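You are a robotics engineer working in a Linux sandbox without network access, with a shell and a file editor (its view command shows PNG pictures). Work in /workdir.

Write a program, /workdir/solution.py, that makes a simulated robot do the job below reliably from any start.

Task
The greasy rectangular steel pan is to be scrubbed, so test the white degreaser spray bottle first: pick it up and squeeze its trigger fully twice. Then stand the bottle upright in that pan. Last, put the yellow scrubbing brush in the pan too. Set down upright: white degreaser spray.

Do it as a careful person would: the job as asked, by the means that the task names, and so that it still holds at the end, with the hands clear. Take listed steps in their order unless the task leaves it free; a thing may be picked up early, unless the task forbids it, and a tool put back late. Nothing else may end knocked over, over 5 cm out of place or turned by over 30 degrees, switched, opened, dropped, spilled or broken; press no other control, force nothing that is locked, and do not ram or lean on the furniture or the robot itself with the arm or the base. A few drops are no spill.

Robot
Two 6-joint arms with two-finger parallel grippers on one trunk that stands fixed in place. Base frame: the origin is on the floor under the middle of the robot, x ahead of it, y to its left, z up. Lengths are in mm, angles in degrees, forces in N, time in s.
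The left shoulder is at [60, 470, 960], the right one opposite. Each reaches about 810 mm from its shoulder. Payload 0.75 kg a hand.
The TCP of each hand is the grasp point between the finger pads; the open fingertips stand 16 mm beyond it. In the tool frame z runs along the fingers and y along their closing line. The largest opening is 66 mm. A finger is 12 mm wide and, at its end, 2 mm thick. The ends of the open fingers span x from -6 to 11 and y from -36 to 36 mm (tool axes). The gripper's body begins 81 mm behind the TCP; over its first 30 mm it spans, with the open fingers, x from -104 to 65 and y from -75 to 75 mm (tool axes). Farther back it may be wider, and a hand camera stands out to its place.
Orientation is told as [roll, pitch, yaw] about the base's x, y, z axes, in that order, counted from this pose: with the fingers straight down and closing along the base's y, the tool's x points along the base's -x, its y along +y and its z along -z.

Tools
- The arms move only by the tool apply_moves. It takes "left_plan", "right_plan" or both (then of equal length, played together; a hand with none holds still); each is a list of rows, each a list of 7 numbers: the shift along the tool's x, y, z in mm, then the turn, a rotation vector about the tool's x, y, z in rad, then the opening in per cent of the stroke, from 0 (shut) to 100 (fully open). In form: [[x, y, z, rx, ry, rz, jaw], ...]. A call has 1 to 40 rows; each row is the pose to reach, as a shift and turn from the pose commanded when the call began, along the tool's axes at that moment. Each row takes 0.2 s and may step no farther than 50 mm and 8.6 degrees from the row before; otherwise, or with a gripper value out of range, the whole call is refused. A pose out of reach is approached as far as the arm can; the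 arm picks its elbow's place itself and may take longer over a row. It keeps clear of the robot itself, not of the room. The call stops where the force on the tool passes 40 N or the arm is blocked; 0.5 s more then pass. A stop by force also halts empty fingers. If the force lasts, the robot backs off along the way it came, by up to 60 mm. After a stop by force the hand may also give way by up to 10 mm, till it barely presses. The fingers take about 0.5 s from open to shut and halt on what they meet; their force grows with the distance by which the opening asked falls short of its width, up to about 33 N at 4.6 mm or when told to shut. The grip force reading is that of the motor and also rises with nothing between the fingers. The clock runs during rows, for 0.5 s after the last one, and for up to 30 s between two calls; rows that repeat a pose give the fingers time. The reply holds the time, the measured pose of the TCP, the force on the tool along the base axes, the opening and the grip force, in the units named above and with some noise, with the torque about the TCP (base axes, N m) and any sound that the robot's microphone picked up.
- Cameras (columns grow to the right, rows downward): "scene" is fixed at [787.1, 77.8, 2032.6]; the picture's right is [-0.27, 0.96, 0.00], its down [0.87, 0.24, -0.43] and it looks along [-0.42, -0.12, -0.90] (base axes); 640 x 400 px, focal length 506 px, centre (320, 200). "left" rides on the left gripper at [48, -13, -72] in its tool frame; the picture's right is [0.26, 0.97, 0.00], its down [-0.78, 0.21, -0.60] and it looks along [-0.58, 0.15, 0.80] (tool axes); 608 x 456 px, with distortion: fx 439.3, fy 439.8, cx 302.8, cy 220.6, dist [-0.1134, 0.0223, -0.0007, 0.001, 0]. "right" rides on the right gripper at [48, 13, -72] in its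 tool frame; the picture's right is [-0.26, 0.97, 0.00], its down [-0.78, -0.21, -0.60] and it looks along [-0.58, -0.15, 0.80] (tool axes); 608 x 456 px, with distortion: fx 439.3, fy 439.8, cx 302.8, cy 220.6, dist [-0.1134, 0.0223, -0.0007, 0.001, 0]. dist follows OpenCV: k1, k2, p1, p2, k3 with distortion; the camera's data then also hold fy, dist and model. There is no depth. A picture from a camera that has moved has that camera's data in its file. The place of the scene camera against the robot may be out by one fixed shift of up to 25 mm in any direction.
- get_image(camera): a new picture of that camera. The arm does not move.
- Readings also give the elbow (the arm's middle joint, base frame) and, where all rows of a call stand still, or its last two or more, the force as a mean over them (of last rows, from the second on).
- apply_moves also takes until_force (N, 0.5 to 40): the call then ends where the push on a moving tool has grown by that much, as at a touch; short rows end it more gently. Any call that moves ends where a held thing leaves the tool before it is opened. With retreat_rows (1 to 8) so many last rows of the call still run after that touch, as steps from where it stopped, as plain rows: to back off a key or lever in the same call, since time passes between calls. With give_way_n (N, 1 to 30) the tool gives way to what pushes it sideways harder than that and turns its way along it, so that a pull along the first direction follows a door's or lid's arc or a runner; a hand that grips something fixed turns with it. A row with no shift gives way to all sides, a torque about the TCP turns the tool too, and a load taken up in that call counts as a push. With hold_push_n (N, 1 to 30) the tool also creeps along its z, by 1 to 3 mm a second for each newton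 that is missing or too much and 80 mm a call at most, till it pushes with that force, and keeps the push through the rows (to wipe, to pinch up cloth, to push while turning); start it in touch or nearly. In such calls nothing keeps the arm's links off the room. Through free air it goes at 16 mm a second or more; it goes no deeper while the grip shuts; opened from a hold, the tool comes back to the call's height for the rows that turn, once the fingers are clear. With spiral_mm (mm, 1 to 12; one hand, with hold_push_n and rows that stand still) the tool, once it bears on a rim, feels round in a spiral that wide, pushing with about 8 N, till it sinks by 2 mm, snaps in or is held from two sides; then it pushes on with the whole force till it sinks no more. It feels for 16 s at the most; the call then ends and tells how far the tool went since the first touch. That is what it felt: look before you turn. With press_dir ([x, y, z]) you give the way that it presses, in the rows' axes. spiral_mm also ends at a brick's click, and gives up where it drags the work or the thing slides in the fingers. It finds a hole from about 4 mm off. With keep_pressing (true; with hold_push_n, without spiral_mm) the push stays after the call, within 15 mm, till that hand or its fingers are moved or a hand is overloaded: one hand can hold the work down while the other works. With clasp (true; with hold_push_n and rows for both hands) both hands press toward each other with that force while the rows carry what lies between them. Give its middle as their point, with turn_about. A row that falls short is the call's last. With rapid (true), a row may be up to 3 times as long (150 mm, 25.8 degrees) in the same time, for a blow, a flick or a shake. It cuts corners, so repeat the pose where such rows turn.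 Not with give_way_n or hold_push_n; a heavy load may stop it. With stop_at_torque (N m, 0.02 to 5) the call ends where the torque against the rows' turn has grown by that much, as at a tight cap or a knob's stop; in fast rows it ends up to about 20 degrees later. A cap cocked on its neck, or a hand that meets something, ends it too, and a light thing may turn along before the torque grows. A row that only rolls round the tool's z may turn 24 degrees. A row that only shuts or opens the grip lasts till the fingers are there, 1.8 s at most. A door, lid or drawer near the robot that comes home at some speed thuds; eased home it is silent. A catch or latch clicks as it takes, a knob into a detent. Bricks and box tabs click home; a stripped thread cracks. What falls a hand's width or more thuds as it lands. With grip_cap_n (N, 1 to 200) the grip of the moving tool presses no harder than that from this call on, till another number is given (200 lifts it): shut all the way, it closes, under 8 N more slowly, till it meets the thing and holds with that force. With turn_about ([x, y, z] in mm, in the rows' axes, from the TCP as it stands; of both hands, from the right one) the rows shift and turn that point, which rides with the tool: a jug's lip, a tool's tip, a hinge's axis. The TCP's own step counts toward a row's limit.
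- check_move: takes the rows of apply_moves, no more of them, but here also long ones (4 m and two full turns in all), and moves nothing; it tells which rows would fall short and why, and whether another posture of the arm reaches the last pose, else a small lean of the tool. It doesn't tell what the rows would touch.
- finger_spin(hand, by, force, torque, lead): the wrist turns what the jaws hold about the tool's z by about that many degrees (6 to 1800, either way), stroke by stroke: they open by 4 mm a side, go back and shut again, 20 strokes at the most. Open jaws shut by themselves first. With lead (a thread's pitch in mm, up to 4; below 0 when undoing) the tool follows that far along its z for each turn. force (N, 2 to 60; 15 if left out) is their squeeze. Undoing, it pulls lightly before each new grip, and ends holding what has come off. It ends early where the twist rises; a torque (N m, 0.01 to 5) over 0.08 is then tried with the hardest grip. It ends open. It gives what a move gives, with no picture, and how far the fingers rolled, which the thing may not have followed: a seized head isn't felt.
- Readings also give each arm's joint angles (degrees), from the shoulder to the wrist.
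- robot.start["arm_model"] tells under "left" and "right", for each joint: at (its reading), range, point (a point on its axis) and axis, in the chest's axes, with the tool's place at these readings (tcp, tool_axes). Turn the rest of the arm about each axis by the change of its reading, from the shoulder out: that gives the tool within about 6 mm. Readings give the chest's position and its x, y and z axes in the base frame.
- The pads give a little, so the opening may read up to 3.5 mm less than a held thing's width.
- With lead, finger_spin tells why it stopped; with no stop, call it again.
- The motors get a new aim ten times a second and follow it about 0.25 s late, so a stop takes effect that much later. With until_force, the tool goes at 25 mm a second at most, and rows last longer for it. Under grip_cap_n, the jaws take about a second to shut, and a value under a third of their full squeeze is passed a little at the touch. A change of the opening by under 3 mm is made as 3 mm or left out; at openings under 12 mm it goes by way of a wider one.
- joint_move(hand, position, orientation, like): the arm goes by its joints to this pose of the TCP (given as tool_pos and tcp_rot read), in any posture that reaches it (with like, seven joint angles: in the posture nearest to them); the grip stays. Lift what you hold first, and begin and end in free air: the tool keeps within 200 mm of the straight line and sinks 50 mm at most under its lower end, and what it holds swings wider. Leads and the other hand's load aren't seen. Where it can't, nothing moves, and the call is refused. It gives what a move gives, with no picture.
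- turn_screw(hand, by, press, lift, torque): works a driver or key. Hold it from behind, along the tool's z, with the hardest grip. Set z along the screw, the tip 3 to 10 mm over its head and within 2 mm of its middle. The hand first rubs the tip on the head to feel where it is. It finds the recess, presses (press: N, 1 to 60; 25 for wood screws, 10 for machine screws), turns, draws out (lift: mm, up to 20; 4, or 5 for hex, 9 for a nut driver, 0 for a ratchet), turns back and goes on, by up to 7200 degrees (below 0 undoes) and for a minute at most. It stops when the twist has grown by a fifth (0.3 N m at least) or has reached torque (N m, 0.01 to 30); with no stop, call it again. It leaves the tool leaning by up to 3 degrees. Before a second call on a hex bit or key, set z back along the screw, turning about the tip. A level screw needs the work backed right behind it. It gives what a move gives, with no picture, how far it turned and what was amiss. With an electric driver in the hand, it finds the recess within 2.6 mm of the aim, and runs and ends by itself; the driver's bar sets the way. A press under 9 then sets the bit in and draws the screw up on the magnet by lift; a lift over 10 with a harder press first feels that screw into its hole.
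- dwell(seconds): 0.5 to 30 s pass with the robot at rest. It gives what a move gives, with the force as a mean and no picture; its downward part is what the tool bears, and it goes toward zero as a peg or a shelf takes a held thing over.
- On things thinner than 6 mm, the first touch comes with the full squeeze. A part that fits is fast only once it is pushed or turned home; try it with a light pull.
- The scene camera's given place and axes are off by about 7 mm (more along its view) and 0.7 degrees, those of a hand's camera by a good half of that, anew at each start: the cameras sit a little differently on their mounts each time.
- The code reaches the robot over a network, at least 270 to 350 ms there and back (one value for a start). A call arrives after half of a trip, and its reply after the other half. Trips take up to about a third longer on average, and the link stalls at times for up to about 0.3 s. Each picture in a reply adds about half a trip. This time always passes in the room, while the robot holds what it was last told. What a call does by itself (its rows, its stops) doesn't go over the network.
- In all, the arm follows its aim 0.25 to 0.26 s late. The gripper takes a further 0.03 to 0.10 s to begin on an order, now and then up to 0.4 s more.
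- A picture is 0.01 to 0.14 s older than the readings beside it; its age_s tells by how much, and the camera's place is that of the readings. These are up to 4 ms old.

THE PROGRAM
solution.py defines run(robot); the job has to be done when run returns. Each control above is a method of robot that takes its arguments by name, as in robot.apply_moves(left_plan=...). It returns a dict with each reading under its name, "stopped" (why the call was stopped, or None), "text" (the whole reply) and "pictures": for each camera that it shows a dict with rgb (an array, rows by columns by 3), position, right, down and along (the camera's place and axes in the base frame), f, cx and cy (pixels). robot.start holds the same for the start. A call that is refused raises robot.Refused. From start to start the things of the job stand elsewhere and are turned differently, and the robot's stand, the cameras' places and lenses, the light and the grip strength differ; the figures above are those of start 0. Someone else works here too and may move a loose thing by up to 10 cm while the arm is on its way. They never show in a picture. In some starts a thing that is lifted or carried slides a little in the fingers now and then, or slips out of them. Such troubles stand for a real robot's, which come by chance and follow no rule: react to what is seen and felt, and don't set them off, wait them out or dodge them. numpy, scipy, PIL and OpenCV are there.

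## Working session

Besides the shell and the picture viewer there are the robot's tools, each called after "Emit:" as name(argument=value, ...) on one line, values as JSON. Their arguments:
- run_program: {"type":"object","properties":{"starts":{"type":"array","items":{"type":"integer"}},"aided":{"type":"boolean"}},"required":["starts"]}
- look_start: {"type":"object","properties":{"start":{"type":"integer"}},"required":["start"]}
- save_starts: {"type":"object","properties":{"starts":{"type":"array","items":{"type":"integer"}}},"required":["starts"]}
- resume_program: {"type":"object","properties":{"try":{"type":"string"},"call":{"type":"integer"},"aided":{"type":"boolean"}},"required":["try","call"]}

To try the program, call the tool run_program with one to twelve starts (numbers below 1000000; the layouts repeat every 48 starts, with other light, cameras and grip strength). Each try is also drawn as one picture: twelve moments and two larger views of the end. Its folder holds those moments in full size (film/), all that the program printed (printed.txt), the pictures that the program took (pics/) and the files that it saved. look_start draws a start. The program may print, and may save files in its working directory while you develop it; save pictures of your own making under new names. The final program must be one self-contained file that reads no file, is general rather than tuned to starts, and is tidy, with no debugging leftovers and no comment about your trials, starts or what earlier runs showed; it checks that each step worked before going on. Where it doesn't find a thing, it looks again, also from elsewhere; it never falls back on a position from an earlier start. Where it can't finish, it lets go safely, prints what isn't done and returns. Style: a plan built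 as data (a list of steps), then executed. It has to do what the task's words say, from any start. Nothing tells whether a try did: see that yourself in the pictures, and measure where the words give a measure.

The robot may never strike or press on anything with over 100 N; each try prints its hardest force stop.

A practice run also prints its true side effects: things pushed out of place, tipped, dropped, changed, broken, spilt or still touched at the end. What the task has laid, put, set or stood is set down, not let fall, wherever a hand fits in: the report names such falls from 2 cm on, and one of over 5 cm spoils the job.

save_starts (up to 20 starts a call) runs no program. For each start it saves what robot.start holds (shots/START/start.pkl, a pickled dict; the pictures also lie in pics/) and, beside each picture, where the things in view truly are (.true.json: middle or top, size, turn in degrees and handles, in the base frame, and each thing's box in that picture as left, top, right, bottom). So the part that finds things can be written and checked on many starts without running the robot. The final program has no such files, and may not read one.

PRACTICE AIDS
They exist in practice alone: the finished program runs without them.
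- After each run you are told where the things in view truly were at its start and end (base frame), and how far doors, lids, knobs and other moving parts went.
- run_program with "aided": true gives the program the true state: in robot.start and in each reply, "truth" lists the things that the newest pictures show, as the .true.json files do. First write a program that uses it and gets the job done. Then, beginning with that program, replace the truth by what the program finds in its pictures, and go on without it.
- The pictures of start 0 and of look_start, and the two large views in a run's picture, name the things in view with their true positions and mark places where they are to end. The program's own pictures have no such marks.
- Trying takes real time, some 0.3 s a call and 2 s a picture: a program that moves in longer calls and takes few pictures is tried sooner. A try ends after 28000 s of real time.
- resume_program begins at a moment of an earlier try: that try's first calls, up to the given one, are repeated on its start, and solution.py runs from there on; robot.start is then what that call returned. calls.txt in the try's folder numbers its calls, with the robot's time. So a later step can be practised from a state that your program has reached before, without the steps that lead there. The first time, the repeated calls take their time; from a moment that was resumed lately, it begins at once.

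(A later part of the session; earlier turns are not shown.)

```bash
cd /workdir/dev/src; cat d_vision.py e_space.py
```

```text
# ---------------------------------------------------------------- vision
# A thing is found by laying its shape's outline over the edges of a picture: a search over
# places and turns first, then a least-squares fit of the pose.

DIRECTIONS = 16
UNSEEN = 0.25


@dataclass
class Sighting:
    pose: np.ndarray
    score: float        # how well the outline lies on edges, 0 to 1
    seen: float         # share of the outline that is in view
    colour: float       # how well the inside has the thing's colour, 0 to 1

    @property
    def worth(self):
        return self.seen * self.score + (1 - self.seen) * 0.5 + 0.3 * (self.colour - 1)


def sample(image, pixels):
    grid = np.asarray(pixels, np.float32).reshape(len(pixels), -1, 2)
    values = cv2.remap(image, grid, None, cv2.INTER_LINEAR, borderMode=cv2.BORDER_CONSTANT)
    return values.reshape(np.shape(pixels)[:-1] + image.shape[2:])


class View:
    """A picture, freed of distortion and colour cast, with its camera."""

    def __init__(self, picture, camera=None):
        rgb = np.asarray(picture["rgb"], np.float32)
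        self.f, self.centre = picture["f"], np.array([picture["cx"], picture["cy"]], float)
        self.camera = self.camera_of(picture) if camera is None else camera
        self.open = np.ones(rgb.shape[:2], np.float32)
        if picture.get("dist") is not None:
            lens = np.array([[self.f, 0, self.centre[0]], [0, picture.get("fy", self.f), self.centre[1]], [0, 0, 1]])
            self.centre = self.centre + 20
            ideal = np.array([[self.f, 0, self.centre[0]], [0, self.f, self.centre[1]], [0, 0, 1]])
            maps = cv2.initUndistortRectifyMap(lens, np.asarray(picture["dist"], float), None, ideal,
                                               (rgb.shape[1] + 40, rgb.shape[0] + 40), cv2.CV_32FC1)
            rgb = cv2.remap(rgb, *maps, cv2.INTER_LINEAR, borderMode=cv2.BORDER_REPLICATE)
            self.open = cv2.remap(self.open, *maps, cv2.INTER_NEAREST)
        self.open = cv2.erode(self.open, np.ones((5, 5)), borderValue=0)
        some = rgb[::4, ::4].reshape(-1, 3)
        brightest = np.maximum(np.percentile(some, 99, axis=0), 205)
        self.glare = cv2.erode((cv2.blur(rgb, (2, 2)) > brightest - 7).all(2).astype(np.float32), np.ones((3, 3)))
        high, low = some.max(1), some.min(1)
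        grey = some[(high > 70) & (high < 245) & (high - low < 0.33 * high)]
        if len(grey) > 200:
            rgb = rgb / np.median(grey / grey.mean(1, keepdims=True), axis=0).astype(np.float32)
        self.rgb = rgb
        self.channels = {}

    @staticmethod
    def camera_of(picture):
        axes = np.stack([picture[name] for name in ("right", "down", "along")], axis=1)
        return pose_of(picture["position"], Rotation.from_matrix(axes).as_matrix())

    def project(self, points):
        local = apply(inverse(self.camera), points)
        return self.centre + self.f * local[..., :2] / np.maximum(local[..., 2:], 1.0)

    def ray(self, pixel):
        return self.camera[:3, :3] @ np.append((pixel - self.centre) / self.f, 1.0)

    def at_height(self, pixel, z):
        ray = self.ray(pixel)
        return self.camera[:3, 3] + ray * (z - self.camera[2, 3]) / ray[2]

    def hulls(self, parts, pose):
        """For each part in front of the camera: the corners on its outline, and their pixels."""
        to_camera = inverse(self.camera) @ pose
        for part in parts:
            local = apply(to_camera, part)
            ahead = local[:, 2] > 0.3 * np.hypot(local[:, 0], local[:, 1]) + 5
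            if ahead.sum() >= 3:
                pixels = self.centre + self.f * local[ahead, :2] / local[ahead, 2:]
                order = cv2.convexHull(pixels.astype(np.float32), returnPoints=False)[:, 0]
                if len(order) >= 3:
                    yield part[ahead][order], pixels[order]

    def hide(self, parts, pose, margin):
        """Leaves what lies behind these parts out of all fits."""
        for _, pixels in self.hulls(parts, pose):
            corners = np.round(pixels).astype(np.int32)
            cv2.fillConvexPoly(self.open, corners, 0.0)
            cv2.polylines(self.open, [corners], True, 0.0, 2 * margin)

    def telling(self, look):
        """Where an edge of such a thing would show: a white one's doesn't in glare."""
        return self.open * (1 - self.glare) if look.colour == "white" else self.open

    def outline(self, parts, pose, count):
        """About `count` points on the outline: in the thing's frame, as pixels, and their normals."""
        hulls = list(self.hulls(parts, pose))
        if not hulls:
            return np.zeros((0, 3)), np.zeros((0, 2)), np.zeros((0, 2))
        sides = [np.roll(pixels, -1, axis=0) - pixels for _, pixels in hulls]
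        corners, starts = (np.concatenate(x) for x in zip(*hulls))
        ends = np.concatenate([np.roll(c, -1, axis=0) for c, _ in hulls])
        first = np.cumsum([0] + [len(s) for s in sides[:-1]])
        sides = np.concatenate(sides)
        normals = unit(sides[:, ::-1] * (1, -1))
        away = np.linalg.norm(starts + sides / 2 - self.centre, axis=1) / self.f
        lengths = np.linalg.norm(sides, axis=1) * (away < 2) + 1e-6
        reached = np.cumsum(lengths)
        count = int(count * (2 if len(hulls) > 1 else 1))
        marks = (np.arange(count) + 0.5) * reached[-1] / count
        side = np.searchsorted(reached, marks)
        share = 1 - ((reached[side] - marks) / lengths[side])[:, None]
        points = corners[side] + share * (ends[side] - corners[side])
        pixels = self.project(apply(pose, points))
        beyond = (pixels + 1.5 * normals[side]) @ normals.T - (starts * normals).sum(1)
        free = (np.maximum.reduceat(beyond, first, axis=1) > 0).all(1)
        return points[free], pixels[free], normals[side][free]

    def channel(self, colour):
        """The gradient of a measure that is high inside such a thing, and its colour's likeness."""
        if colour not in self.channels:
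            red, green, blue = cv2.split(cv2.GaussianBlur(self.rgb, (0, 0), 0.8))
            high, low = np.maximum(np.maximum(red, green), blue), np.minimum(np.minimum(red, green), blue)
            if colour == "white":
                measure = (low + (red + green + blue) / 3) / 8
                likeness = np.clip((low - 50) / 70, 0, 1) * np.clip(2.2 - 8 * (high - low) / (high + 1), 0, 1)
            elif colour == "yellow":
                likeness = (np.minimum(red, green) - blue - 1.2 * np.maximum(abs(red - green) - 0.2 * high, 0)
                            - 2 * np.maximum(green - red, 0)) / (high + 25)
                measure, likeness = 30 * np.clip(likeness, 0.05, 0.4), np.clip(5 * likeness - 0.5, 0, 1)
            elif colour == "brown":
                measure = -14 * np.log(blue + 25)
                likeness = np.clip(8 * (np.minimum(green, red) - blue) / (high + 10), 0, 1) * (red > 1.05 * green)
            else:
                measure, likeness = -14 * np.log(high + 25), np.clip((130 - high) / 50, 0, 1)
            gradient = np.dstack([cv2.Sobel(measure, cv2.CV_32F, *order) / 8 for order in ((1, 0), (0, 1))])
            ramp = (cv2.GaussianBlur(gradient, (0, 0), 3) * gradient).sum(2) / ((gradient ** 2).sum(2) + 1e-6)
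            gradient *= np.clip(1.25 * (1 - ramp), 0, 1)[..., None]
            self.channels[colour] = gradient, cv2.blur(likeness.astype(np.float32), (3, 3))
        return self.channels[colour]

    @staticmethod
    def edge_worth(gradient, normals, reverse):
        """Strength and likeness (0 to 1) of an outline with these normals, given the gradients."""
        inward = -(gradient[..., 0] * normals[..., 0] + gradient[..., 1] * normals[..., 1])
        aligned = (inward ** 2 / (gradient[..., 0] ** 2 + gradient[..., 1] ** 2 + 0.02)) ** 2
        worth = aligned * np.where(inward > 0, np.float32(1), np.float32(reverse))
        return np.abs(inward) * worth, np.tanh(np.abs(inward) / 0.7) * worth

    def search(self, look, poses, reach, stride):
        """Slides each pose's outline by up to `reach` pixels; gives (worth, pose, shift), best first."""
        gradient, likeness = self.channel(look.colour)
        steps = int(reach // stride)
        rim = 2 * steps + 2
        maps, telling = [], self.telling(look)
        for angle in np.arange(DIRECTIONS) * 2 * np.pi / DIRECTIONS:
            worth = self.edge_worth(gradient, np.float32([np.cos(angle), np.sin(angle)]), look.reverse)[1]
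            worth = cv2.dilate(cv2.blur(worth, (2, 2)), np.ones((stride + 1, stride + 1)))
            maps.append(np.where(telling > 0, cv2.blur(worth, (stride + 1, stride + 1)), UNSEEN))
        maps.append(np.where(self.open > 0, likeness, 0.7))
        maps = [np.pad(m[::stride, ::stride], rim, constant_values=UNSEEN if i < DIRECTIONS else 0.7)
                for i, m in enumerate(maps)]
        limit = np.array(maps[0].shape[::-1]) - steps - 1

        def slide(pixels, layers):
            total = np.zeros((2 * steps + 1, 2 * steps + 1), np.float32)
            for (u, v), layer in zip(np.clip(np.round(pixels / stride).astype(int) + rim, steps, limit), layers):
                total += maps[layer][v - steps:v + steps + 1, u - steps:u + steps + 1]
            return total / len(pixels)

        found = []
        for pose in poses:
            _, pixels, normals = self.outline(look.parts, pose, 110)
            if len(pixels):
                layers = np.round(np.arctan2(normals[:, 1], normals[:, 0]) * DIRECTIONS / (2 * np.pi)).astype(int)
                total = slide(pixels, layers % DIRECTIONS)
                total += 0.3 * slide(self.project(apply(pose, look.inside)), itertools.repeat(DIRECTIONS))
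                v, u = np.unravel_index(total.argmax(), total.shape)
                found.append((total[v, u], pose, (np.array([u, v]) - steps) * stride))
        return sorted(found, key=lambda f: -f[0])

    def fit(self, look, pose, slack, reaches=(8, 5, 3, 3)):
        """Draws the pose onto the nearest edges. slack: expected error along and about x, y, z."""
        gradient, likeness = self.channel(look.colour)
        spread = np.concatenate([slack[:3], np.radians(slack[3:])])
        moved, telling = np.zeros(6), self.telling(look)
        for reach in reaches:
            points, pixels, normals = self.outline(look.parts, pose, 260)
            shown = sample(telling, pixels) > 0.99 if len(pixels) else np.zeros(0, bool)
            if shown.sum() < 12:
                return Sighting(pose, 0.0, 0.0, 0.0)
            points, pixels, normals = apply(pose, points[shown]), pixels[shown], normals[shown]
            offsets = np.linspace(-reach, reach, 4 * reach + 1)
            across = sample(gradient, pixels[:, None] + offsets[:, None] * normals[:, None])
            strength, worth = self.edge_worth(across, normals[:, None], look.reverse)
            peak = np.zeros(strength.shape, bool)
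            peak[:, 1:-1] = (strength[:, 1:-1] >= strength[:, :-2]) & (strength[:, 1:-1] > strength[:, 2:])
            best = (peak * worth * strength ** 0.3 * np.exp(-(offsets / reach) ** 2)).argmax(1)
            rows = np.arange(len(best))
            gaps, trust = offsets[best], (worth * peak)[rows, best]
            middle = apply(pose, look.middle)
            nudges = [np.broadcast_to(e, points.shape) for e in np.eye(3)]
            nudges += [np.cross(e, points - middle) for e in np.eye(3)]
            slopes = np.stack([((self.project(points + 1e-3 * n) - pixels) * normals).sum(1) / 1e-3
                               for n in nudges], axis=1)
            step = np.zeros(6)
            for width in np.linspace(0.6 * reach, 0.25 * reach, 5):
                weights = 0.1 * trust / (1 + ((gaps - slopes @ step) / width) ** 2) ** 2
                step = np.linalg.solve(slopes.T @ (weights[:, None] * slopes) + np.diag(spread ** -2.0),
                                       slopes.T @ (weights * gaps) - moved / spread ** 2)
            moved += step
            pose = shifted(turned(pose, turn_matrix(step[3:]), middle), step[:3])
        near = np.abs(offsets - (slopes @ step)[:, None]) <= 1.3
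        inside = self.project(apply(pose, look.inside))
        clear = sample(self.open, inside) > 0.99
        colour = sample(likeness, inside[clear]).mean() if clear.any() else 0.7
        return Sighting(pose, float((worth * near * peak).max(1).mean()), float(shown.mean()), float(colour))


def slid_on_level(view, look, pose, shift):
    """The pose moved on its level so that it shows `shift` pixels away."""
    middle = apply(pose, look.middle)
    return shifted(pose, view.at_height(view.project(middle) + shift, middle[2]) - middle)


def best_of(sightings):
    return max(sightings, key=lambda s: s.worth, default=None)


WORK_AREA = np.array([[200.0, -600.0], [800.0, 500.0]])
ON_LEVEL = np.array([30, 30, 25, 0.3, 0.3, 20.0])


def colour_patches(view, look, z, least_area):
    """Middles, on the level z, of the larger patches of a thing's colour in the work area."""
    mask = cv2.morphologyEx((view.channel(look.colour)[1] > 0.5).astype(np.uint8), cv2.MORPH_OPEN, np.ones((3, 3)))
    _, _, stats, middles = cv2.connectedComponentsWithStats(mask)
    scale = (view.camera[2, 3] - z) / view.f
    places = [view.at_height(middle, z) for middle, stat in zip(middles[1:], stats[1:])
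              if stat[cv2.CC_STAT_AREA] * scale ** 2 > least_area]
    return [p for p in places if (p[:2] > WORK_AREA[0]).all() and (p[:2] < WORK_AREA[1]).all()]


def likeliest(view, look, poses, reach, stride, count):
    """The best few results of a search, as poses, with only a few at one place."""
    kept = []
    for _, pose, shift in view.search(look, poses, reach, stride):
        pose = slid_on_level(view, look, pose, shift)
        if len(kept) < count and sum(1 + (angle_between(pose, k) < 25) for k in kept if distance(pose, k) < 40) < 3:
            kept.append(pose)
    return kept


def find_among(view, look, poses, reach, count):
    """The best fit near one of some poses, after a coarse and a fine search."""
    rough = likeliest(view, look, poses, reach, 2, count)
    poses = [shifted(pose @ standing(0, 0, 0, yaw), up * UP) for pose in rough for yaw in range(-8, 9, 4)
             for up in ((-20, 0, 20) if look is PAN else (0,))]
    return best_of(view.fit(look, pose, ON_LEVEL, (4, 3, 3)) for pose in likeliest(view, look, poses, 14, 1, 8))


def area_cells(size):
    return [(x, y) for x in np.arange(WORK_AREA[0, 0] + size / 2, WORK_AREA[1, 0], size)
            for y in np.arange(WORK_AREA[0, 1] + size / 2, WORK_AREA[1, 1], size)]


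def find_pan(view):
    poses = [standing(x, y, COUNTER, yaw) for x, y in area_cells(200) for yaw in range(0, 180, 8)]
    return find_among(view, PAN, poses, 56, 4)


def find_brush(view):
    poses = [standing(x, y, COUNTER, yaw) for x, y, _ in colour_patches(view, BRUSH, COUNTER + 55, 1200)
             for yaw in range(0, 360, 10)]
    return find_among(view, BRUSH, poses, 24, 8)


def find_bottle(view):
    cells = [standing(x, y, COUNTER, 0) for x, y in area_cells(100)]
    likely = [cell for _, cell, _ in view.search(PLAIN_BOTTLE, cells, 28, 2)[:16]]
    poses = [cell @ standing(0, 0, 0, yaw) for cell in likely for yaw in range(0, 360, 15)]
    return find_among(view, BOTTLE, poses, 28, 40)


def find_near(view, look, expected, yaws, slack, tilts=(0,)):
    """Looks in a hand camera's picture for a thing within about `slack` mm of where it is expected."""
    middle = apply(expected, look.middle)
    sight = middle - view.camera[:3, 3]
    span = np.linalg.norm(sight)
    depths = np.linspace(-slack, slack, 2 * int(round(slack / span / 0.07)) + 1) if slack > 0.035 * span else [0]
    poses = [shifted(turned(expected @ standing(0, 0, 0, yaw), turn_matrix(np.radians(tilt) * unit(sight)), middle),
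                     depth * unit(sight)) for yaw in yaws for depth in depths for tilt in tilts]
    sightings = []
    for _, pose, shift in view.search(look, poses, min(view.f * (slack / span + 0.09), 200), 4)[:8]:
        middle = apply(pose, look.middle)
        depth = apply(inverse(view.camera), middle)[2]
        place = view.camera[:3, 3] + depth * view.ray(view.project(middle) + shift)
        sightings.append(view.fit(look, shifted(pose, place - middle), np.array([15, 15, 15, 4, 4, 15.0]),
                                  (12, 8, 5, 3, 3)))
    return best_of(sightings)



def collar_shift(view, pose, ahead):
    """How far a held bottle is off this pose, by the dark underside of its collar; None where that doesn't show."""
    angles = np.radians(heading(apply(inverse(pose), view.camera[:3, 3])) + np.arange(-72, 73, 8))
    shifts = np.array(list(itertools.product(np.arange(-28.0, 16), range(-4, 5, 2), np.arange(-58.0, 10))))
    shifts = shifts @ np.array([ahead, np.cross(UP, ahead), UP])
    grey = np.log(cv2.GaussianBlur(view.rgb.mean(2), (0, 0), 1.2) + 10)

    def shade(radius, z):
        arc = np.stack([radius * np.cos(angles), radius * np.sin(angles), np.full(len(angles), z)], axis=1)
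        return sample(grey, view.project(apply(pose, arc) + shifts[:, None]))

    underside, side = shade(COLLAR_RADIUS - 0.8, COLLAR), shade(COLLAR_RADIUS, COLLAR + 1.5)
    neck = np.maximum(shade(COLLAR_RADIUS, COLLAR - 7), shade(COLLAR_RADIUS, COLLAR - 10))
    worth = np.tanh((side - underside) / 0.4).mean(1) + np.tanh((neck - underside)[:, 6:-6] / 0.4).mean(1)
    return shifts[worth.argmax()] if worth.max() > 1.1 else None


# ---------------------------------------------------------------- clearance
# A solid is a list of boxes (low corner, high corner, radius added all round). What moves is
# checked as a cloud of points against such boxes.

BOTTLE_SOLID = [((0, 0, 10), (0, 0, 140), BOTTLE_RADIUS), ((0, 0, 140), (0, 0, 265), 19),
                ((-35, -10, 272), (55, 10, BOTTLE_HEIGHT), 0), ((30, -5, 237), (55, 5, 290), 0)]
BRUSH_SOLID = [((-62, -12, 0), (62, 12, 15), 20), ((-62, -5, 33), (55, 5, BRUSH_HEIGHT - 9), 9)]
PAN_SOLID = [box for low, high, inside in ((0, 50, PAN_BOTTOM + 3), (50, PAN_HEIGHT, PAN_MOUTH - 3))
             for s in (-1, 1) for box in (
                 ((s * inside[0], -PAN_OUTSIDE[1], low), (s * PAN_OUTSIDE[0], PAN_OUTSIDE[1], high), 0),
                 ((-PAN_OUTSIDE[0], s * inside[1], low), (PAN_OUTSIDE[0], s * PAN_OUTSIDE[1], high), 0))]
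SOLID = {"bottle": BOTTLE_SOLID, "brush": BRUSH_SOLID, "pan": PAN_SOLID}
LOOK = {"bottle": BOTTLE, "brush": BRUSH, "pan": PAN}
GRIPPER_SOLID = [((-38, -77, -110), (25, 77, -70), 0), ((-118, -25, -150), (-38, 25, -88), 0),
                 ((25, -32, -105), (68, 32, -68), 0), ((-42, -42, -215), (38, 42, -110), 0)]
LINK_RADIUS = 45.0


def finger_solid(opening):
    return [((-half, side * opening / 2, back), (half, side * (opening / 2 + thick), front), 0) for side in (-1, 1)
            for back, front, half, thick in ((-8, 16, 9, 8), (-38, -8, 18, 20), (-70, -38, 27, 30))]


def corners_of(low, high, radius=0):
    low, high = np.minimum(low, high) - radius, np.maximum(low, high) + radius
    return np.array(list(itertools.product(*zip(low, high))), float)


def cloud_of(solid, spacing=32):
    """Points along the edges of a solid's boxes."""
    points = []
    for low, high, _ in solid:
        marks = [np.linspace(a, b, int(abs(b - a) // spacing) + 2) for a, b in zip(low, high)]
        points += [p for p in itertools.product(*marks) if sum(v in ends for v, *ends in zip(p, low, high)) >= 2]
    return np.array(points, float)


HAND_CLOUD = cloud_of(GRIPPER_SOLID + finger_solid(FULL_OPENING))
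CLOUD = {"bottle": np.concatenate([lathe((0, 42), (50, 42), (100, 42), (146, 42), (191, 20))[::2], *BOTTLE_HEAD]),
         "brush": slab((0, 16, 33), (-81, 16), (-74, 24), (-40, 27), (0, 29), (42, 32), (70, 17), (82, 4))}


def link_pose(start, end):
    """A frame at `start` whose x runs to `end`."""
    along = end - start
    rise = np.degrees(np.arctan2(along[2], np.hypot(*along[:2])))
    return pose_of(start, spin("z", heading(along)) @ spin("y", -rise))


def arm_solids(hand, posture, opening):
    """An arm as a list of (solid, pose)."""
    tool, elbow, wrist = forward(hand, posture)
    return [(GRIPPER_SOLID + finger_solid(opening), tool),
            ([((0, 0, 0), (FOREARM, 0, 0), LINK_RADIUS)], link_pose(elbow, wrist)),
            ([((0, 0, 0), (UPPER_ARM, 0, 0), LINK_RADIUS)], link_pose(shoulder(hand), elbow))]


class Obstacles:
    def __init__(self, solids):
        boxes = [(pose, np.array(low, float), np.array(high, float), radius)
                 for solid, pose in solids for low, high, radius in solid]
        self.axes = np.array([pose[:3, :3] for pose, _, _, _ in boxes])
        self.middles = np.array([apply(pose, (low + high) / 2) for pose, low, high, _ in boxes])[:, None]
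        self.halves = np.array([abs(high - low) / 2 for _, low, high, _ in boxes])[:, None]
        self.radii = np.array([radius for _, _, _, radius in boxes])[:, None]

    def gaps(self, points):
        """For each point, how far it is from the nearest box; below zero inside one."""
        beyond = np.abs((points - self.middles) @ self.axes) - self.halves
        outside = np.linalg.norm(np.maximum(beyond, 0), axis=2)
        return (outside + np.minimum(beyond.max(2), 0) - self.radii).min(0)

    def gap(self, cloud, pose):
        return self.gaps(apply(pose, cloud)).min()

    def arm_gap(self, hand, posture, cloud=HAND_CLOUD):
        tool, elbow, wrist = forward(hand, posture)
        forearm = np.linspace(elbow, wrist, 7)
        gaps = self.gaps(np.concatenate([forearm, apply(tool, cloud)]))
        return min(gaps[:7].min() - LINK_RADIUS, gaps[7:].min())


def joint_path(hand, start, goal):
    """The postures on the way when all joints turn evenly from one posture to another."""
    return list(np.linspace(start, goal, int(np.abs(goal - start).max() // 3) + 2))


def line_path(hand, start, goal):
    """The postures that take the tool straight from a posture to a pose; None if out of reach."""
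    origin, path = forward(hand, start)[0], [start]
    count = int(max(distance(origin, goal) / 10, angle_between(origin, goal) / 2)) + 1
    for share in np.arange(1, count + 1) / count:
        posture = nearest_posture(hand, blend(origin, goal, share), path[-1])
        if posture is None or np.abs(posture - path[-1]).max() > 60:
            return None
        path.append(posture)
    return path


def eased(hand, path):
    """A path as an arm with the bottle can go it: where the shoulder can't draw back, the elbow keeps the height."""
    result = path[:1]
    for posture in path[1:]:
        steps = [leaning(hand, posture, lean) for lean in np.arange(result[-1][1], posture[1], -2)]
        if any(step is None for step in steps):
            return None
        if steps and overload(hand, steps[0]) > 0:
            result.append(steps[0])
        else:
            result += (steps if len(steps) > 1 else []) + [posture]
    return result if np.abs(np.diff(result, axis=0)).max() < 60 else None


def level_path(hand, start, goal):
    """Like joint_path, but for an arm with the bottle, which stays upright; None where it can't."""
    first, last = forward(hand, start)[0], forward(hand, goal)[0]
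    count = int(max(np.abs(goal - start)[:3].max(), angle_between(first, last)) / 1.5) + 1
    path = [start]
    for share in np.arange(1, count + 1) / count:
        posture = posture_with(hand, (start + share * (goal - start))[:3], blend(first, last, share)[:3, :3], path[-1])
        if posture is None or np.abs(posture - path[-1]).max() > 60:
            return None
        path.append(posture)
    return eased(hand, path)


def free_route(hand, start, goal, fields, cloud, join, roomy):
    """The legs of a way between two postures that keeps `roomy` mm from all obstacles, or the roomiest found.

    Near its ends the way may be as close to something as these are."""
    ends = [(forward(hand, posture)[0], [field.arm_gap(hand, posture, cloud) for field in fields])
            for posture in (start, goal)]

    def shortfall(leg, enough):
        worst = 0.0
        for posture in leg:
            tool = forward(hand, posture)[0]
            for k, field in enumerate(fields):
                wanted = min(roomy, *(gaps[k] - 4 + 0.15 * distance(tool, end) for end, gaps in ends))
                worst = max(worst, wanted - field.arm_gap(hand, posture, cloud))
            if worst >= enough:
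                break
        return worst

    def stops_near(posture):
        tool = forward(hand, posture)[0]
        stops = [nearest_posture(hand, shifted(backed(tool, back), up * UP), posture)
                 for up, back in ((50, 0), (100, 0), (60, 80), (200, 60), (200, 160))]
        return [stop for stop in stops if stop is not None]

    leaving, arriving = stops_near(start), stops_near(goal)
    folded = [np.array([posture[0], *PARKED[1:]]) for posture in (start, goal)]
    routes = [[]] + [[stop] for stop in arriving + leaving] + [[a, b] for a in leaving for b in arriving]
    if join is joint_path:
        routes += [folded[:1], folded[1:], folded] + [[a, *folded, b] for a in leaving for b in arriving]
    least, best = np.inf, None
    for stops in routes:
        legs, worst = [[start]], 0.0
        for stop in [*stops, goal]:
            legs.append(join(hand, legs[-1][-1], stop))
            worst = np.inf if legs[-1] is None else max(worst, shortfall(legs[-1], least))
            if worst >= least:
                break
        else:
            least, best = worst - 2, legs[1:]
            if least <= 0:
                break
    if least > 0.7 * roomy:
        raise Setback(f"the {hand} arm finds no free way")
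    return best
```

```bash
cd /workdir/dev/src; cat f_robot.py g_room.py
```

```text
# ---------------------------------------------------------------- robot

# A soft joint hangs below its aim by SAG times the weight on it, and trails the aim in the sense
# of its last motion by STICK plus STICK_BY_WEIGHT times that weight. Moves aim ahead by as much.
MASSES = np.array([0.3, 0.5, 0.5])      # at the elbow, the wrist and the tool, kg
LOAD = {None: 0.0, "brush": 0.05, "bottle": 0.45}
SAG = np.array([0, 2.5, 1.1, 3.0, 3.0, 0])
STICK = np.array([0.12, 0.35, 0.4, 0.2, 0.25, 0.2])
STICK_BY_WEIGHT = np.array([0, 1.2, 0.2, 0, 0, 0])
EMPTY_OPENING = 12.0


class Arm:
    def __init__(self, rig, hand):
        self.rig, self.hand = rig, hand
        self.jaw = 100.0
        self.held, self.grip = None, None       # what it holds, and the tool's pose in that thing's frame
        self.collar_error = None                # what the camera makes of the collar's place in a fresh grip
        self.way_out = []                       # the poses that take the hand back out from a thing
        self.sense = np.zeros(6)                # how each joint moved last, -1 to 1
        self.lead = self.lag(self.posture)      # how far the joints' aims are ahead of them
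        self.mount = None                       # the camera's pose in the tool's frame

    def reading(self, name):
        return self.rig.readings[f"{self.hand}_{name}"]

    @property
    def pose(self):
        turn = Rotation.from_euler("xyz", self.reading("tcp_rot"), degrees=True).as_matrix()
        return pose_of(self.reading("tool_pos"), turn @ FINGERS_DOWN)

    @property
    def posture(self):
        joints = np.delete(self.reading("joint angles"), 2)
        exact = nearest_posture(self.hand, self.pose, joints)
        return exact if exact is not None and np.abs(exact - joints).max() < 3 else joints

    @property
    def lean(self):
        return int(np.ceil(self.posture[1]))

    @property
    def opening(self):
        return self.reading("opening")

    @property
    def load_pose(self):
        return self.pose @ inverse(self.grip)

    @property
    def cloud(self):
        """Points of the hand and of what it holds, in the tool's frame."""
        if self.held is None:
            return HAND_CLOUD
        return np.concatenate([HAND_CLOUD, apply(inverse(self.grip), CLOUD[self.held])])

    def lag(self, posture):
        def energy(joints):
            tool, elbow, wrist = forward(self.hand, joints)
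            return (MASSES @ (elbow[2], wrist[2], tool[2, 3]) + LOAD[self.held] * tool[2, 3]) / 1000

        level = energy(posture)
        weight = np.array([energy(posture + nudge) - level for nudge in np.degrees(1e-3) * np.eye(6)]) / 1e-3
        return SAG * weight + self.sense * (STICK + STICK_BY_WEIGHT * np.abs(weight))

    def aim_for(self, posture, coming_from):
        """The pose to command so that the arm comes to rest in this posture."""
        self.sense = np.clip(self.sense + (posture - coming_from) / 0.15, -1, 1)
        if self.held == "bottle" and posture[1] < coming_from[1] + 1e-3 and overload(self.hand, posture) > 0:
            self.sense[1] = 0
        self.lead = self.lag(posture)
        return forward(self.hand, posture + self.lead)[0]

    def follow(self, path, pace):
        """Plays a path of postures smoothly, at up to `pace` mm a row."""
        path = np.array(path)
        places = np.array([forward(self.hand, posture)[0][:3, 3] for posture in path])
        effort = np.maximum(np.linalg.norm(np.diff(places, axis=0), axis=1) / pace,
                            np.abs(np.diff(path, axis=0)).max(1) / min(0.4 * pace, 5))
        effort = np.concatenate([[0], np.cumsum(effort + 1e-6)])
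        share = np.linspace(0, 1, int(1.3 * effort[-1]) + 3)
        marks = effort[-1] * (share - 0.3 * np.sin(2 * np.pi * share) / (2 * np.pi))
        steps = np.stack([np.interp(marks, effort, joint) for joint in path.T], axis=1)
        aims = [forward(self.hand, steps[0] + self.lead)[0]]
        early = path[0] - (path[min(2, len(path) - 1)] - path[0])
        for posture, before in zip(steps, [early, *steps]):
            aim, last = self.aim_for(posture, before), aims[-1]
            parts = int(max(distance(last, aim) / 30, angle_between(last, aim) / 7.5)) + 1
            aims += [blend(last, aim, (k + 1) / parts) for k in range(parts)]
        aims.append(aims[-1])
        for first in range(0, len(aims) - 1, 40):
            moves = [inverse(aims[first]) @ aim for aim in aims[first + 1:first + 41]]
            rows = [[*move[:3, 3].tolist(), *turn_vector(move[:3, :3]).tolist(), self.jaw] for move in moves]
            self.rig.call("apply_moves", **{f"{self.hand}_plan": rows})

    def move(self, *goals, pace=20.0):
        """Takes the tool straight from pose to pose; gives the pose where it is to come to rest."""
        path = [self.posture]
        for goal in goals:
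            leg = line_path(self.hand, path[-1], goal)
            if leg and self.held == "bottle":
                leg = eased(self.hand, leg)
            if leg is None:
                raise Setback(f"a pose is out of the {self.hand} arm's reach")
            path += leg[1:]
        self.follow(path, pace)
        return forward(self.hand, path[-1])[0]

    def settle(self, goal, within, pace=20.0):
        """Moves to a pose, and again while the joints' friction leaves the tool too far from it."""
        for _ in range(3):
            if distance(self.move(goal, pace=pace), self.pose) <= within:
                break

    def swing(self, posture, splits=3):
        """Goes by the joints to a posture."""
        start, sense, lead = self.posture, self.sense, self.lead
        aim = self.aim_for(posture, start)
        with warnings.catch_warnings(action="ignore"):
            angles = Rotation.from_matrix(aim[:3, :3] @ FINGERS_DOWN).as_euler("xyz", degrees=True)
        try:
            self.rig.call("joint_move", hand=self.hand, position=aim[:3, 3].tolist(),
                          orientation=angles.tolist(), like=np.insert(posture, 2, 0).tolist())
        except self.rig.robot.Refused as refusal:
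            self.sense, self.lead = sense, lead
            if not splits:
                raise Setback(f"the {self.hand} arm can't swing there: {refusal}") from None
            self.swing((start + posture) / 2, splits - 1)
            self.swing(posture, splits - 1)

    def set_jaw(self, opening, rows=2):
        """Opens or shuts the fingers (opening in mm) and gives the reply."""
        self.jaw = float(np.clip(100 * opening / FULL_OPENING, 0, 100))
        return self.rig.call("apply_moves", **{f"{self.hand}_plan": [[0, 0, 0, 0, 0, 0, self.jaw]] * rows})

    def calibrate(self, picture):
        """Finds how the camera really sits from where the open fingers show in its picture."""
        view = View(picture, inverse(self.pose) @ View.camera_of(picture))
        axes = view.camera[:3, :3]
        _, pose, shift = view.search(FINGERS, [pose_of(d * axes[:, 2]) for d in range(-12, 13, 4)], 40, 2)[0]
        guess = shifted(pose, axes[:, :2] @ shift * 100 / view.f)
        fingers = view.fit(FINGERS, guess, np.array([8, 8, 8, 0.3, 0.3, 0.3]), (12, 8, 8, 5, 3, 3))
        self.mount = inverse(fingers.pose) @ view.camera
        return fingers.score

    def look(self):
        picture = self.rig.picture(self.hand)
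        view = View(picture, self.pose @ self.mount)
        view.hide(finger_parts(self.opening), self.pose, 8)
        return view


class Rig:
    """The robot with its newest readings."""

    def __init__(self, robot):
        self.robot, self.readings = robot, dict(robot.start)
        self.arms = {hand: Arm(self, hand) for hand in SIDE}

    def call(self, name, **arguments):
        reply = getattr(self.robot, name)(**arguments)
        self.readings.update(reply)
        for arm in self.arms.values():
            if arm.held and arm.opening < EMPTY_OPENING:
                lost, arm.held = arm.held, None
                raise Setback(f"the {lost} slipped out of the {arm.hand} hand")
        if reply.get("stopped"):
            raise Setback(f"a move was stopped: {reply['stopped']}")
        return reply

    def picture(self, camera):
        return self.call("get_image", camera=camera)["pictures"][camera]

    def other(self, arm):
        return self.arms[OTHER[arm.hand]]

    def holding(self, name):
        return next((arm for arm in self.arms.values() if arm.held == name), None)


# ---------------------------------------------------------------- what is where

FINDERS = {"pan": find_pan, "bottle": find_bottle, "brush": find_brush}
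GOOD_SCORE = 0.5
COUNTER_SOLID = [((150, -1000, COUNTER - 200), (1200, 1000, COUNTER), 0)]


class Room:
    """The things' poses in the scene camera's frame, and how each hand's readings are off against it."""

    def __init__(self, rig):
        self.rig, self.poses = rig, {}
        self.camera_error = None
        self.biases = {}
        self.seen_by_hand = set()       # things that only a hand's camera could find

    def bias(self, hand):
        return self.biases.get(hand, self.biases.get(OTHER[hand], np.zeros(3)))

    def scene_pose(self, name):
        arm = self.rig.holding(name)
        return shifted(arm.load_pose, -self.bias(arm.hand)) if arm else self.poses.get(name)

    def pose(self, name, hand):
        """A thing's pose by one hand's readings."""
        return shifted(self.scene_pose(name), self.bias(hand))

    def in_pan(self, name):
        if name not in self.poses or "pan" not in self.poses:
            return False
        inside = inverse(self.poses["pan"]) @ self.poses[name]
        return (np.abs(apply(inside, LOOK[name].middle)[:2]) < PAN_BOTTOM - 15).all()

    def solids(self, hand, without=()):
        """The counter, the things and the other arm by one hand's readings, as a list of (solid, pose)."""
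        arm, other = self.rig.arms[hand], self.rig.arms[OTHER[hand]]
        solids = [(SOLID[name], self.scene_pose(name)) for name in SOLID
                  if name not in without and name != arm.held and self.scene_pose(name) is not None]
        if "counter" not in without:
            solids.append((COUNTER_SOLID, np.eye(4)))
        if "arm" not in without:
            solids += [(solid, shifted(pose, -self.bias(other.hand)))
                       for solid, pose in arm_solids(other.hand, other.posture, other.opening)]
        return [(solid, shifted(pose, self.bias(hand))) for solid, pose in solids]

    def unseen(self, hand):
        """Where other things may stand: tall ones beyond the pan and along the wall, low ones at the back."""
        boxes = [((800, -1000, COUNTER), (1200, 1000, 1700), 0), ((560, -1000, COUNTER), (1200, 1000, COUNTER + 50), 0)]
        if "pan" in self.poses:
            outline = apply(self.poses["pan"], rounded_rectangle(PAN_OUTSIDE, 30, 0))
            back, middle = max(outline[:, 0].max(), 550), outline[:, 1].mean()
            boxes.append(((back, middle - 150, COUNTER), (1200, middle + 200, COUNTER + 200), 0))
            boxes.append(((back + 70, middle - 200, COUNTER), (1200, middle + 200, COUNTER + 250), 0))
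        return [(boxes, pose_of(self.bias(hand)))]

    def overview(self, picture=None):
        """The scene camera's view, without what the arms hide."""
        picture = picture or self.rig.picture("scene")
        view = View(picture, shifted(View.camera_of(picture), -(self.camera_error or 0.0) * UP))
        for arm in self.rig.arms.values():
            for solid, pose in arm_solids(arm.hand, arm.posture, arm.opening):
                view.hide([corners_of(*box) for box in solid], shifted(pose, -self.bias(arm.hand)),
                          3 if arm.hand in self.biases else 8)
        return view

    def survey(self, view=None):
        """Looks where the things that are not in a hand stand now."""
        view = view or self.overview()
        for name in ("bottle", "brush"):
            if self.rig.holding(name):
                view.hide(LOOK[name].parts, self.scene_pose(name), 4)
        for name in FINDERS:
            if not self.rig.holding(name):
                self.locate(view, name)
                if name == "bottle" and name in self.poses:
                    view.hide(BOTTLE.parts, self.poses[name], 2)

    def locate(self, view, name):
        """Checks a thing at its last place, and else searches for it; one that has left that place is forgotten."""
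        still = None
        if name in self.poses:
            still = view.fit(LOOK[name], self.poses[name], np.array([6, 6, 3, 0.3, 0.3, 3]), (4, 3, 3))
            if still.score > 0.72 and still.seen > 0.5:
                if still.seen > 0.8:
                    self.poses[name] = self.set_level(view, name, still.pose)
                return
        found = FINDERS[name](view)
        if found and found.score > GOOD_SCORE and found.seen > 0.4 and (not still or found.worth > still.worth + 0.08):
            if name == "pan" and self.camera_error is None and found.score > 0.8 and found.seen > 0.8:
                self.camera_error = found.pose[2, 3] - COUNTER
                view.camera = shifted(view.camera, -self.camera_error * UP)
                found.pose = shifted(found.pose, -self.camera_error * UP)
            self.poses[name] = self.set_level(view, name, found.pose)
        elif still and still.seen > 0.4 and still.score < 0.7 * GOOD_SCORE and name not in self.seen_by_hand:
            del self.poses[name]

    def set_level(self, view, name, pose):
        """A fitted pose, slid along the line of sight until it stands on the counter or in the pan."""
        self.poses[name] = pose
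        level = COUNTER + (PAN_FLOOR if name != "pan" and self.in_pan(name) else 0)
        middle = apply(pose, LOOK[name].middle)
        middle = view.at_height(view.project(middle), level + LOOK[name].middle[2])
        return standing(middle[0], middle[1], level, yaw_of(pose))

    def sight(self, arm, name, expected, slack, yaws=(0,)):
        """A thing's pose by a hand's camera, or None where it is not about where it is expected."""
        view = arm.look()
        if arm.held and arm.held != name:
            view.hide(LOOK[arm.held].parts, arm.load_pose, 14)
        found = find_near(view, LOOK[name], expected, yaws, slack, (-4, 0, 4) if slack > 12 else (0,))
        if found is None or found.score < 0.45 or found.seen < 0.15:
            return None
        return found.pose

    def check_over_pan(self, arm):
        """Corrects a hand's bias by how what it holds stands to the pan in the scene camera's picture."""
        name, view = arm.held, self.overview()
        expected = self.scene_pose(name)
        found = view.search(LOOK[name], [expected], 14, 1)
        pose = slid_on_level(view, LOOK[name], expected, found[0][2])
        held = view.fit(LOOK[name], pose, np.array([15, 15, 3, 3, 3, 5]), (5, 3, 3))
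        self.survey(view)
        if "pan" not in self.poses:
            raise Setback("the pan is no longer seen")
        if held.score > 0.6 and held.seen > 0.45:
            self.biases[arm.hand] = self.bias(arm.hand) + (expected - held.pose)[:3, 3] * (1, 1, 0)
        return held
```

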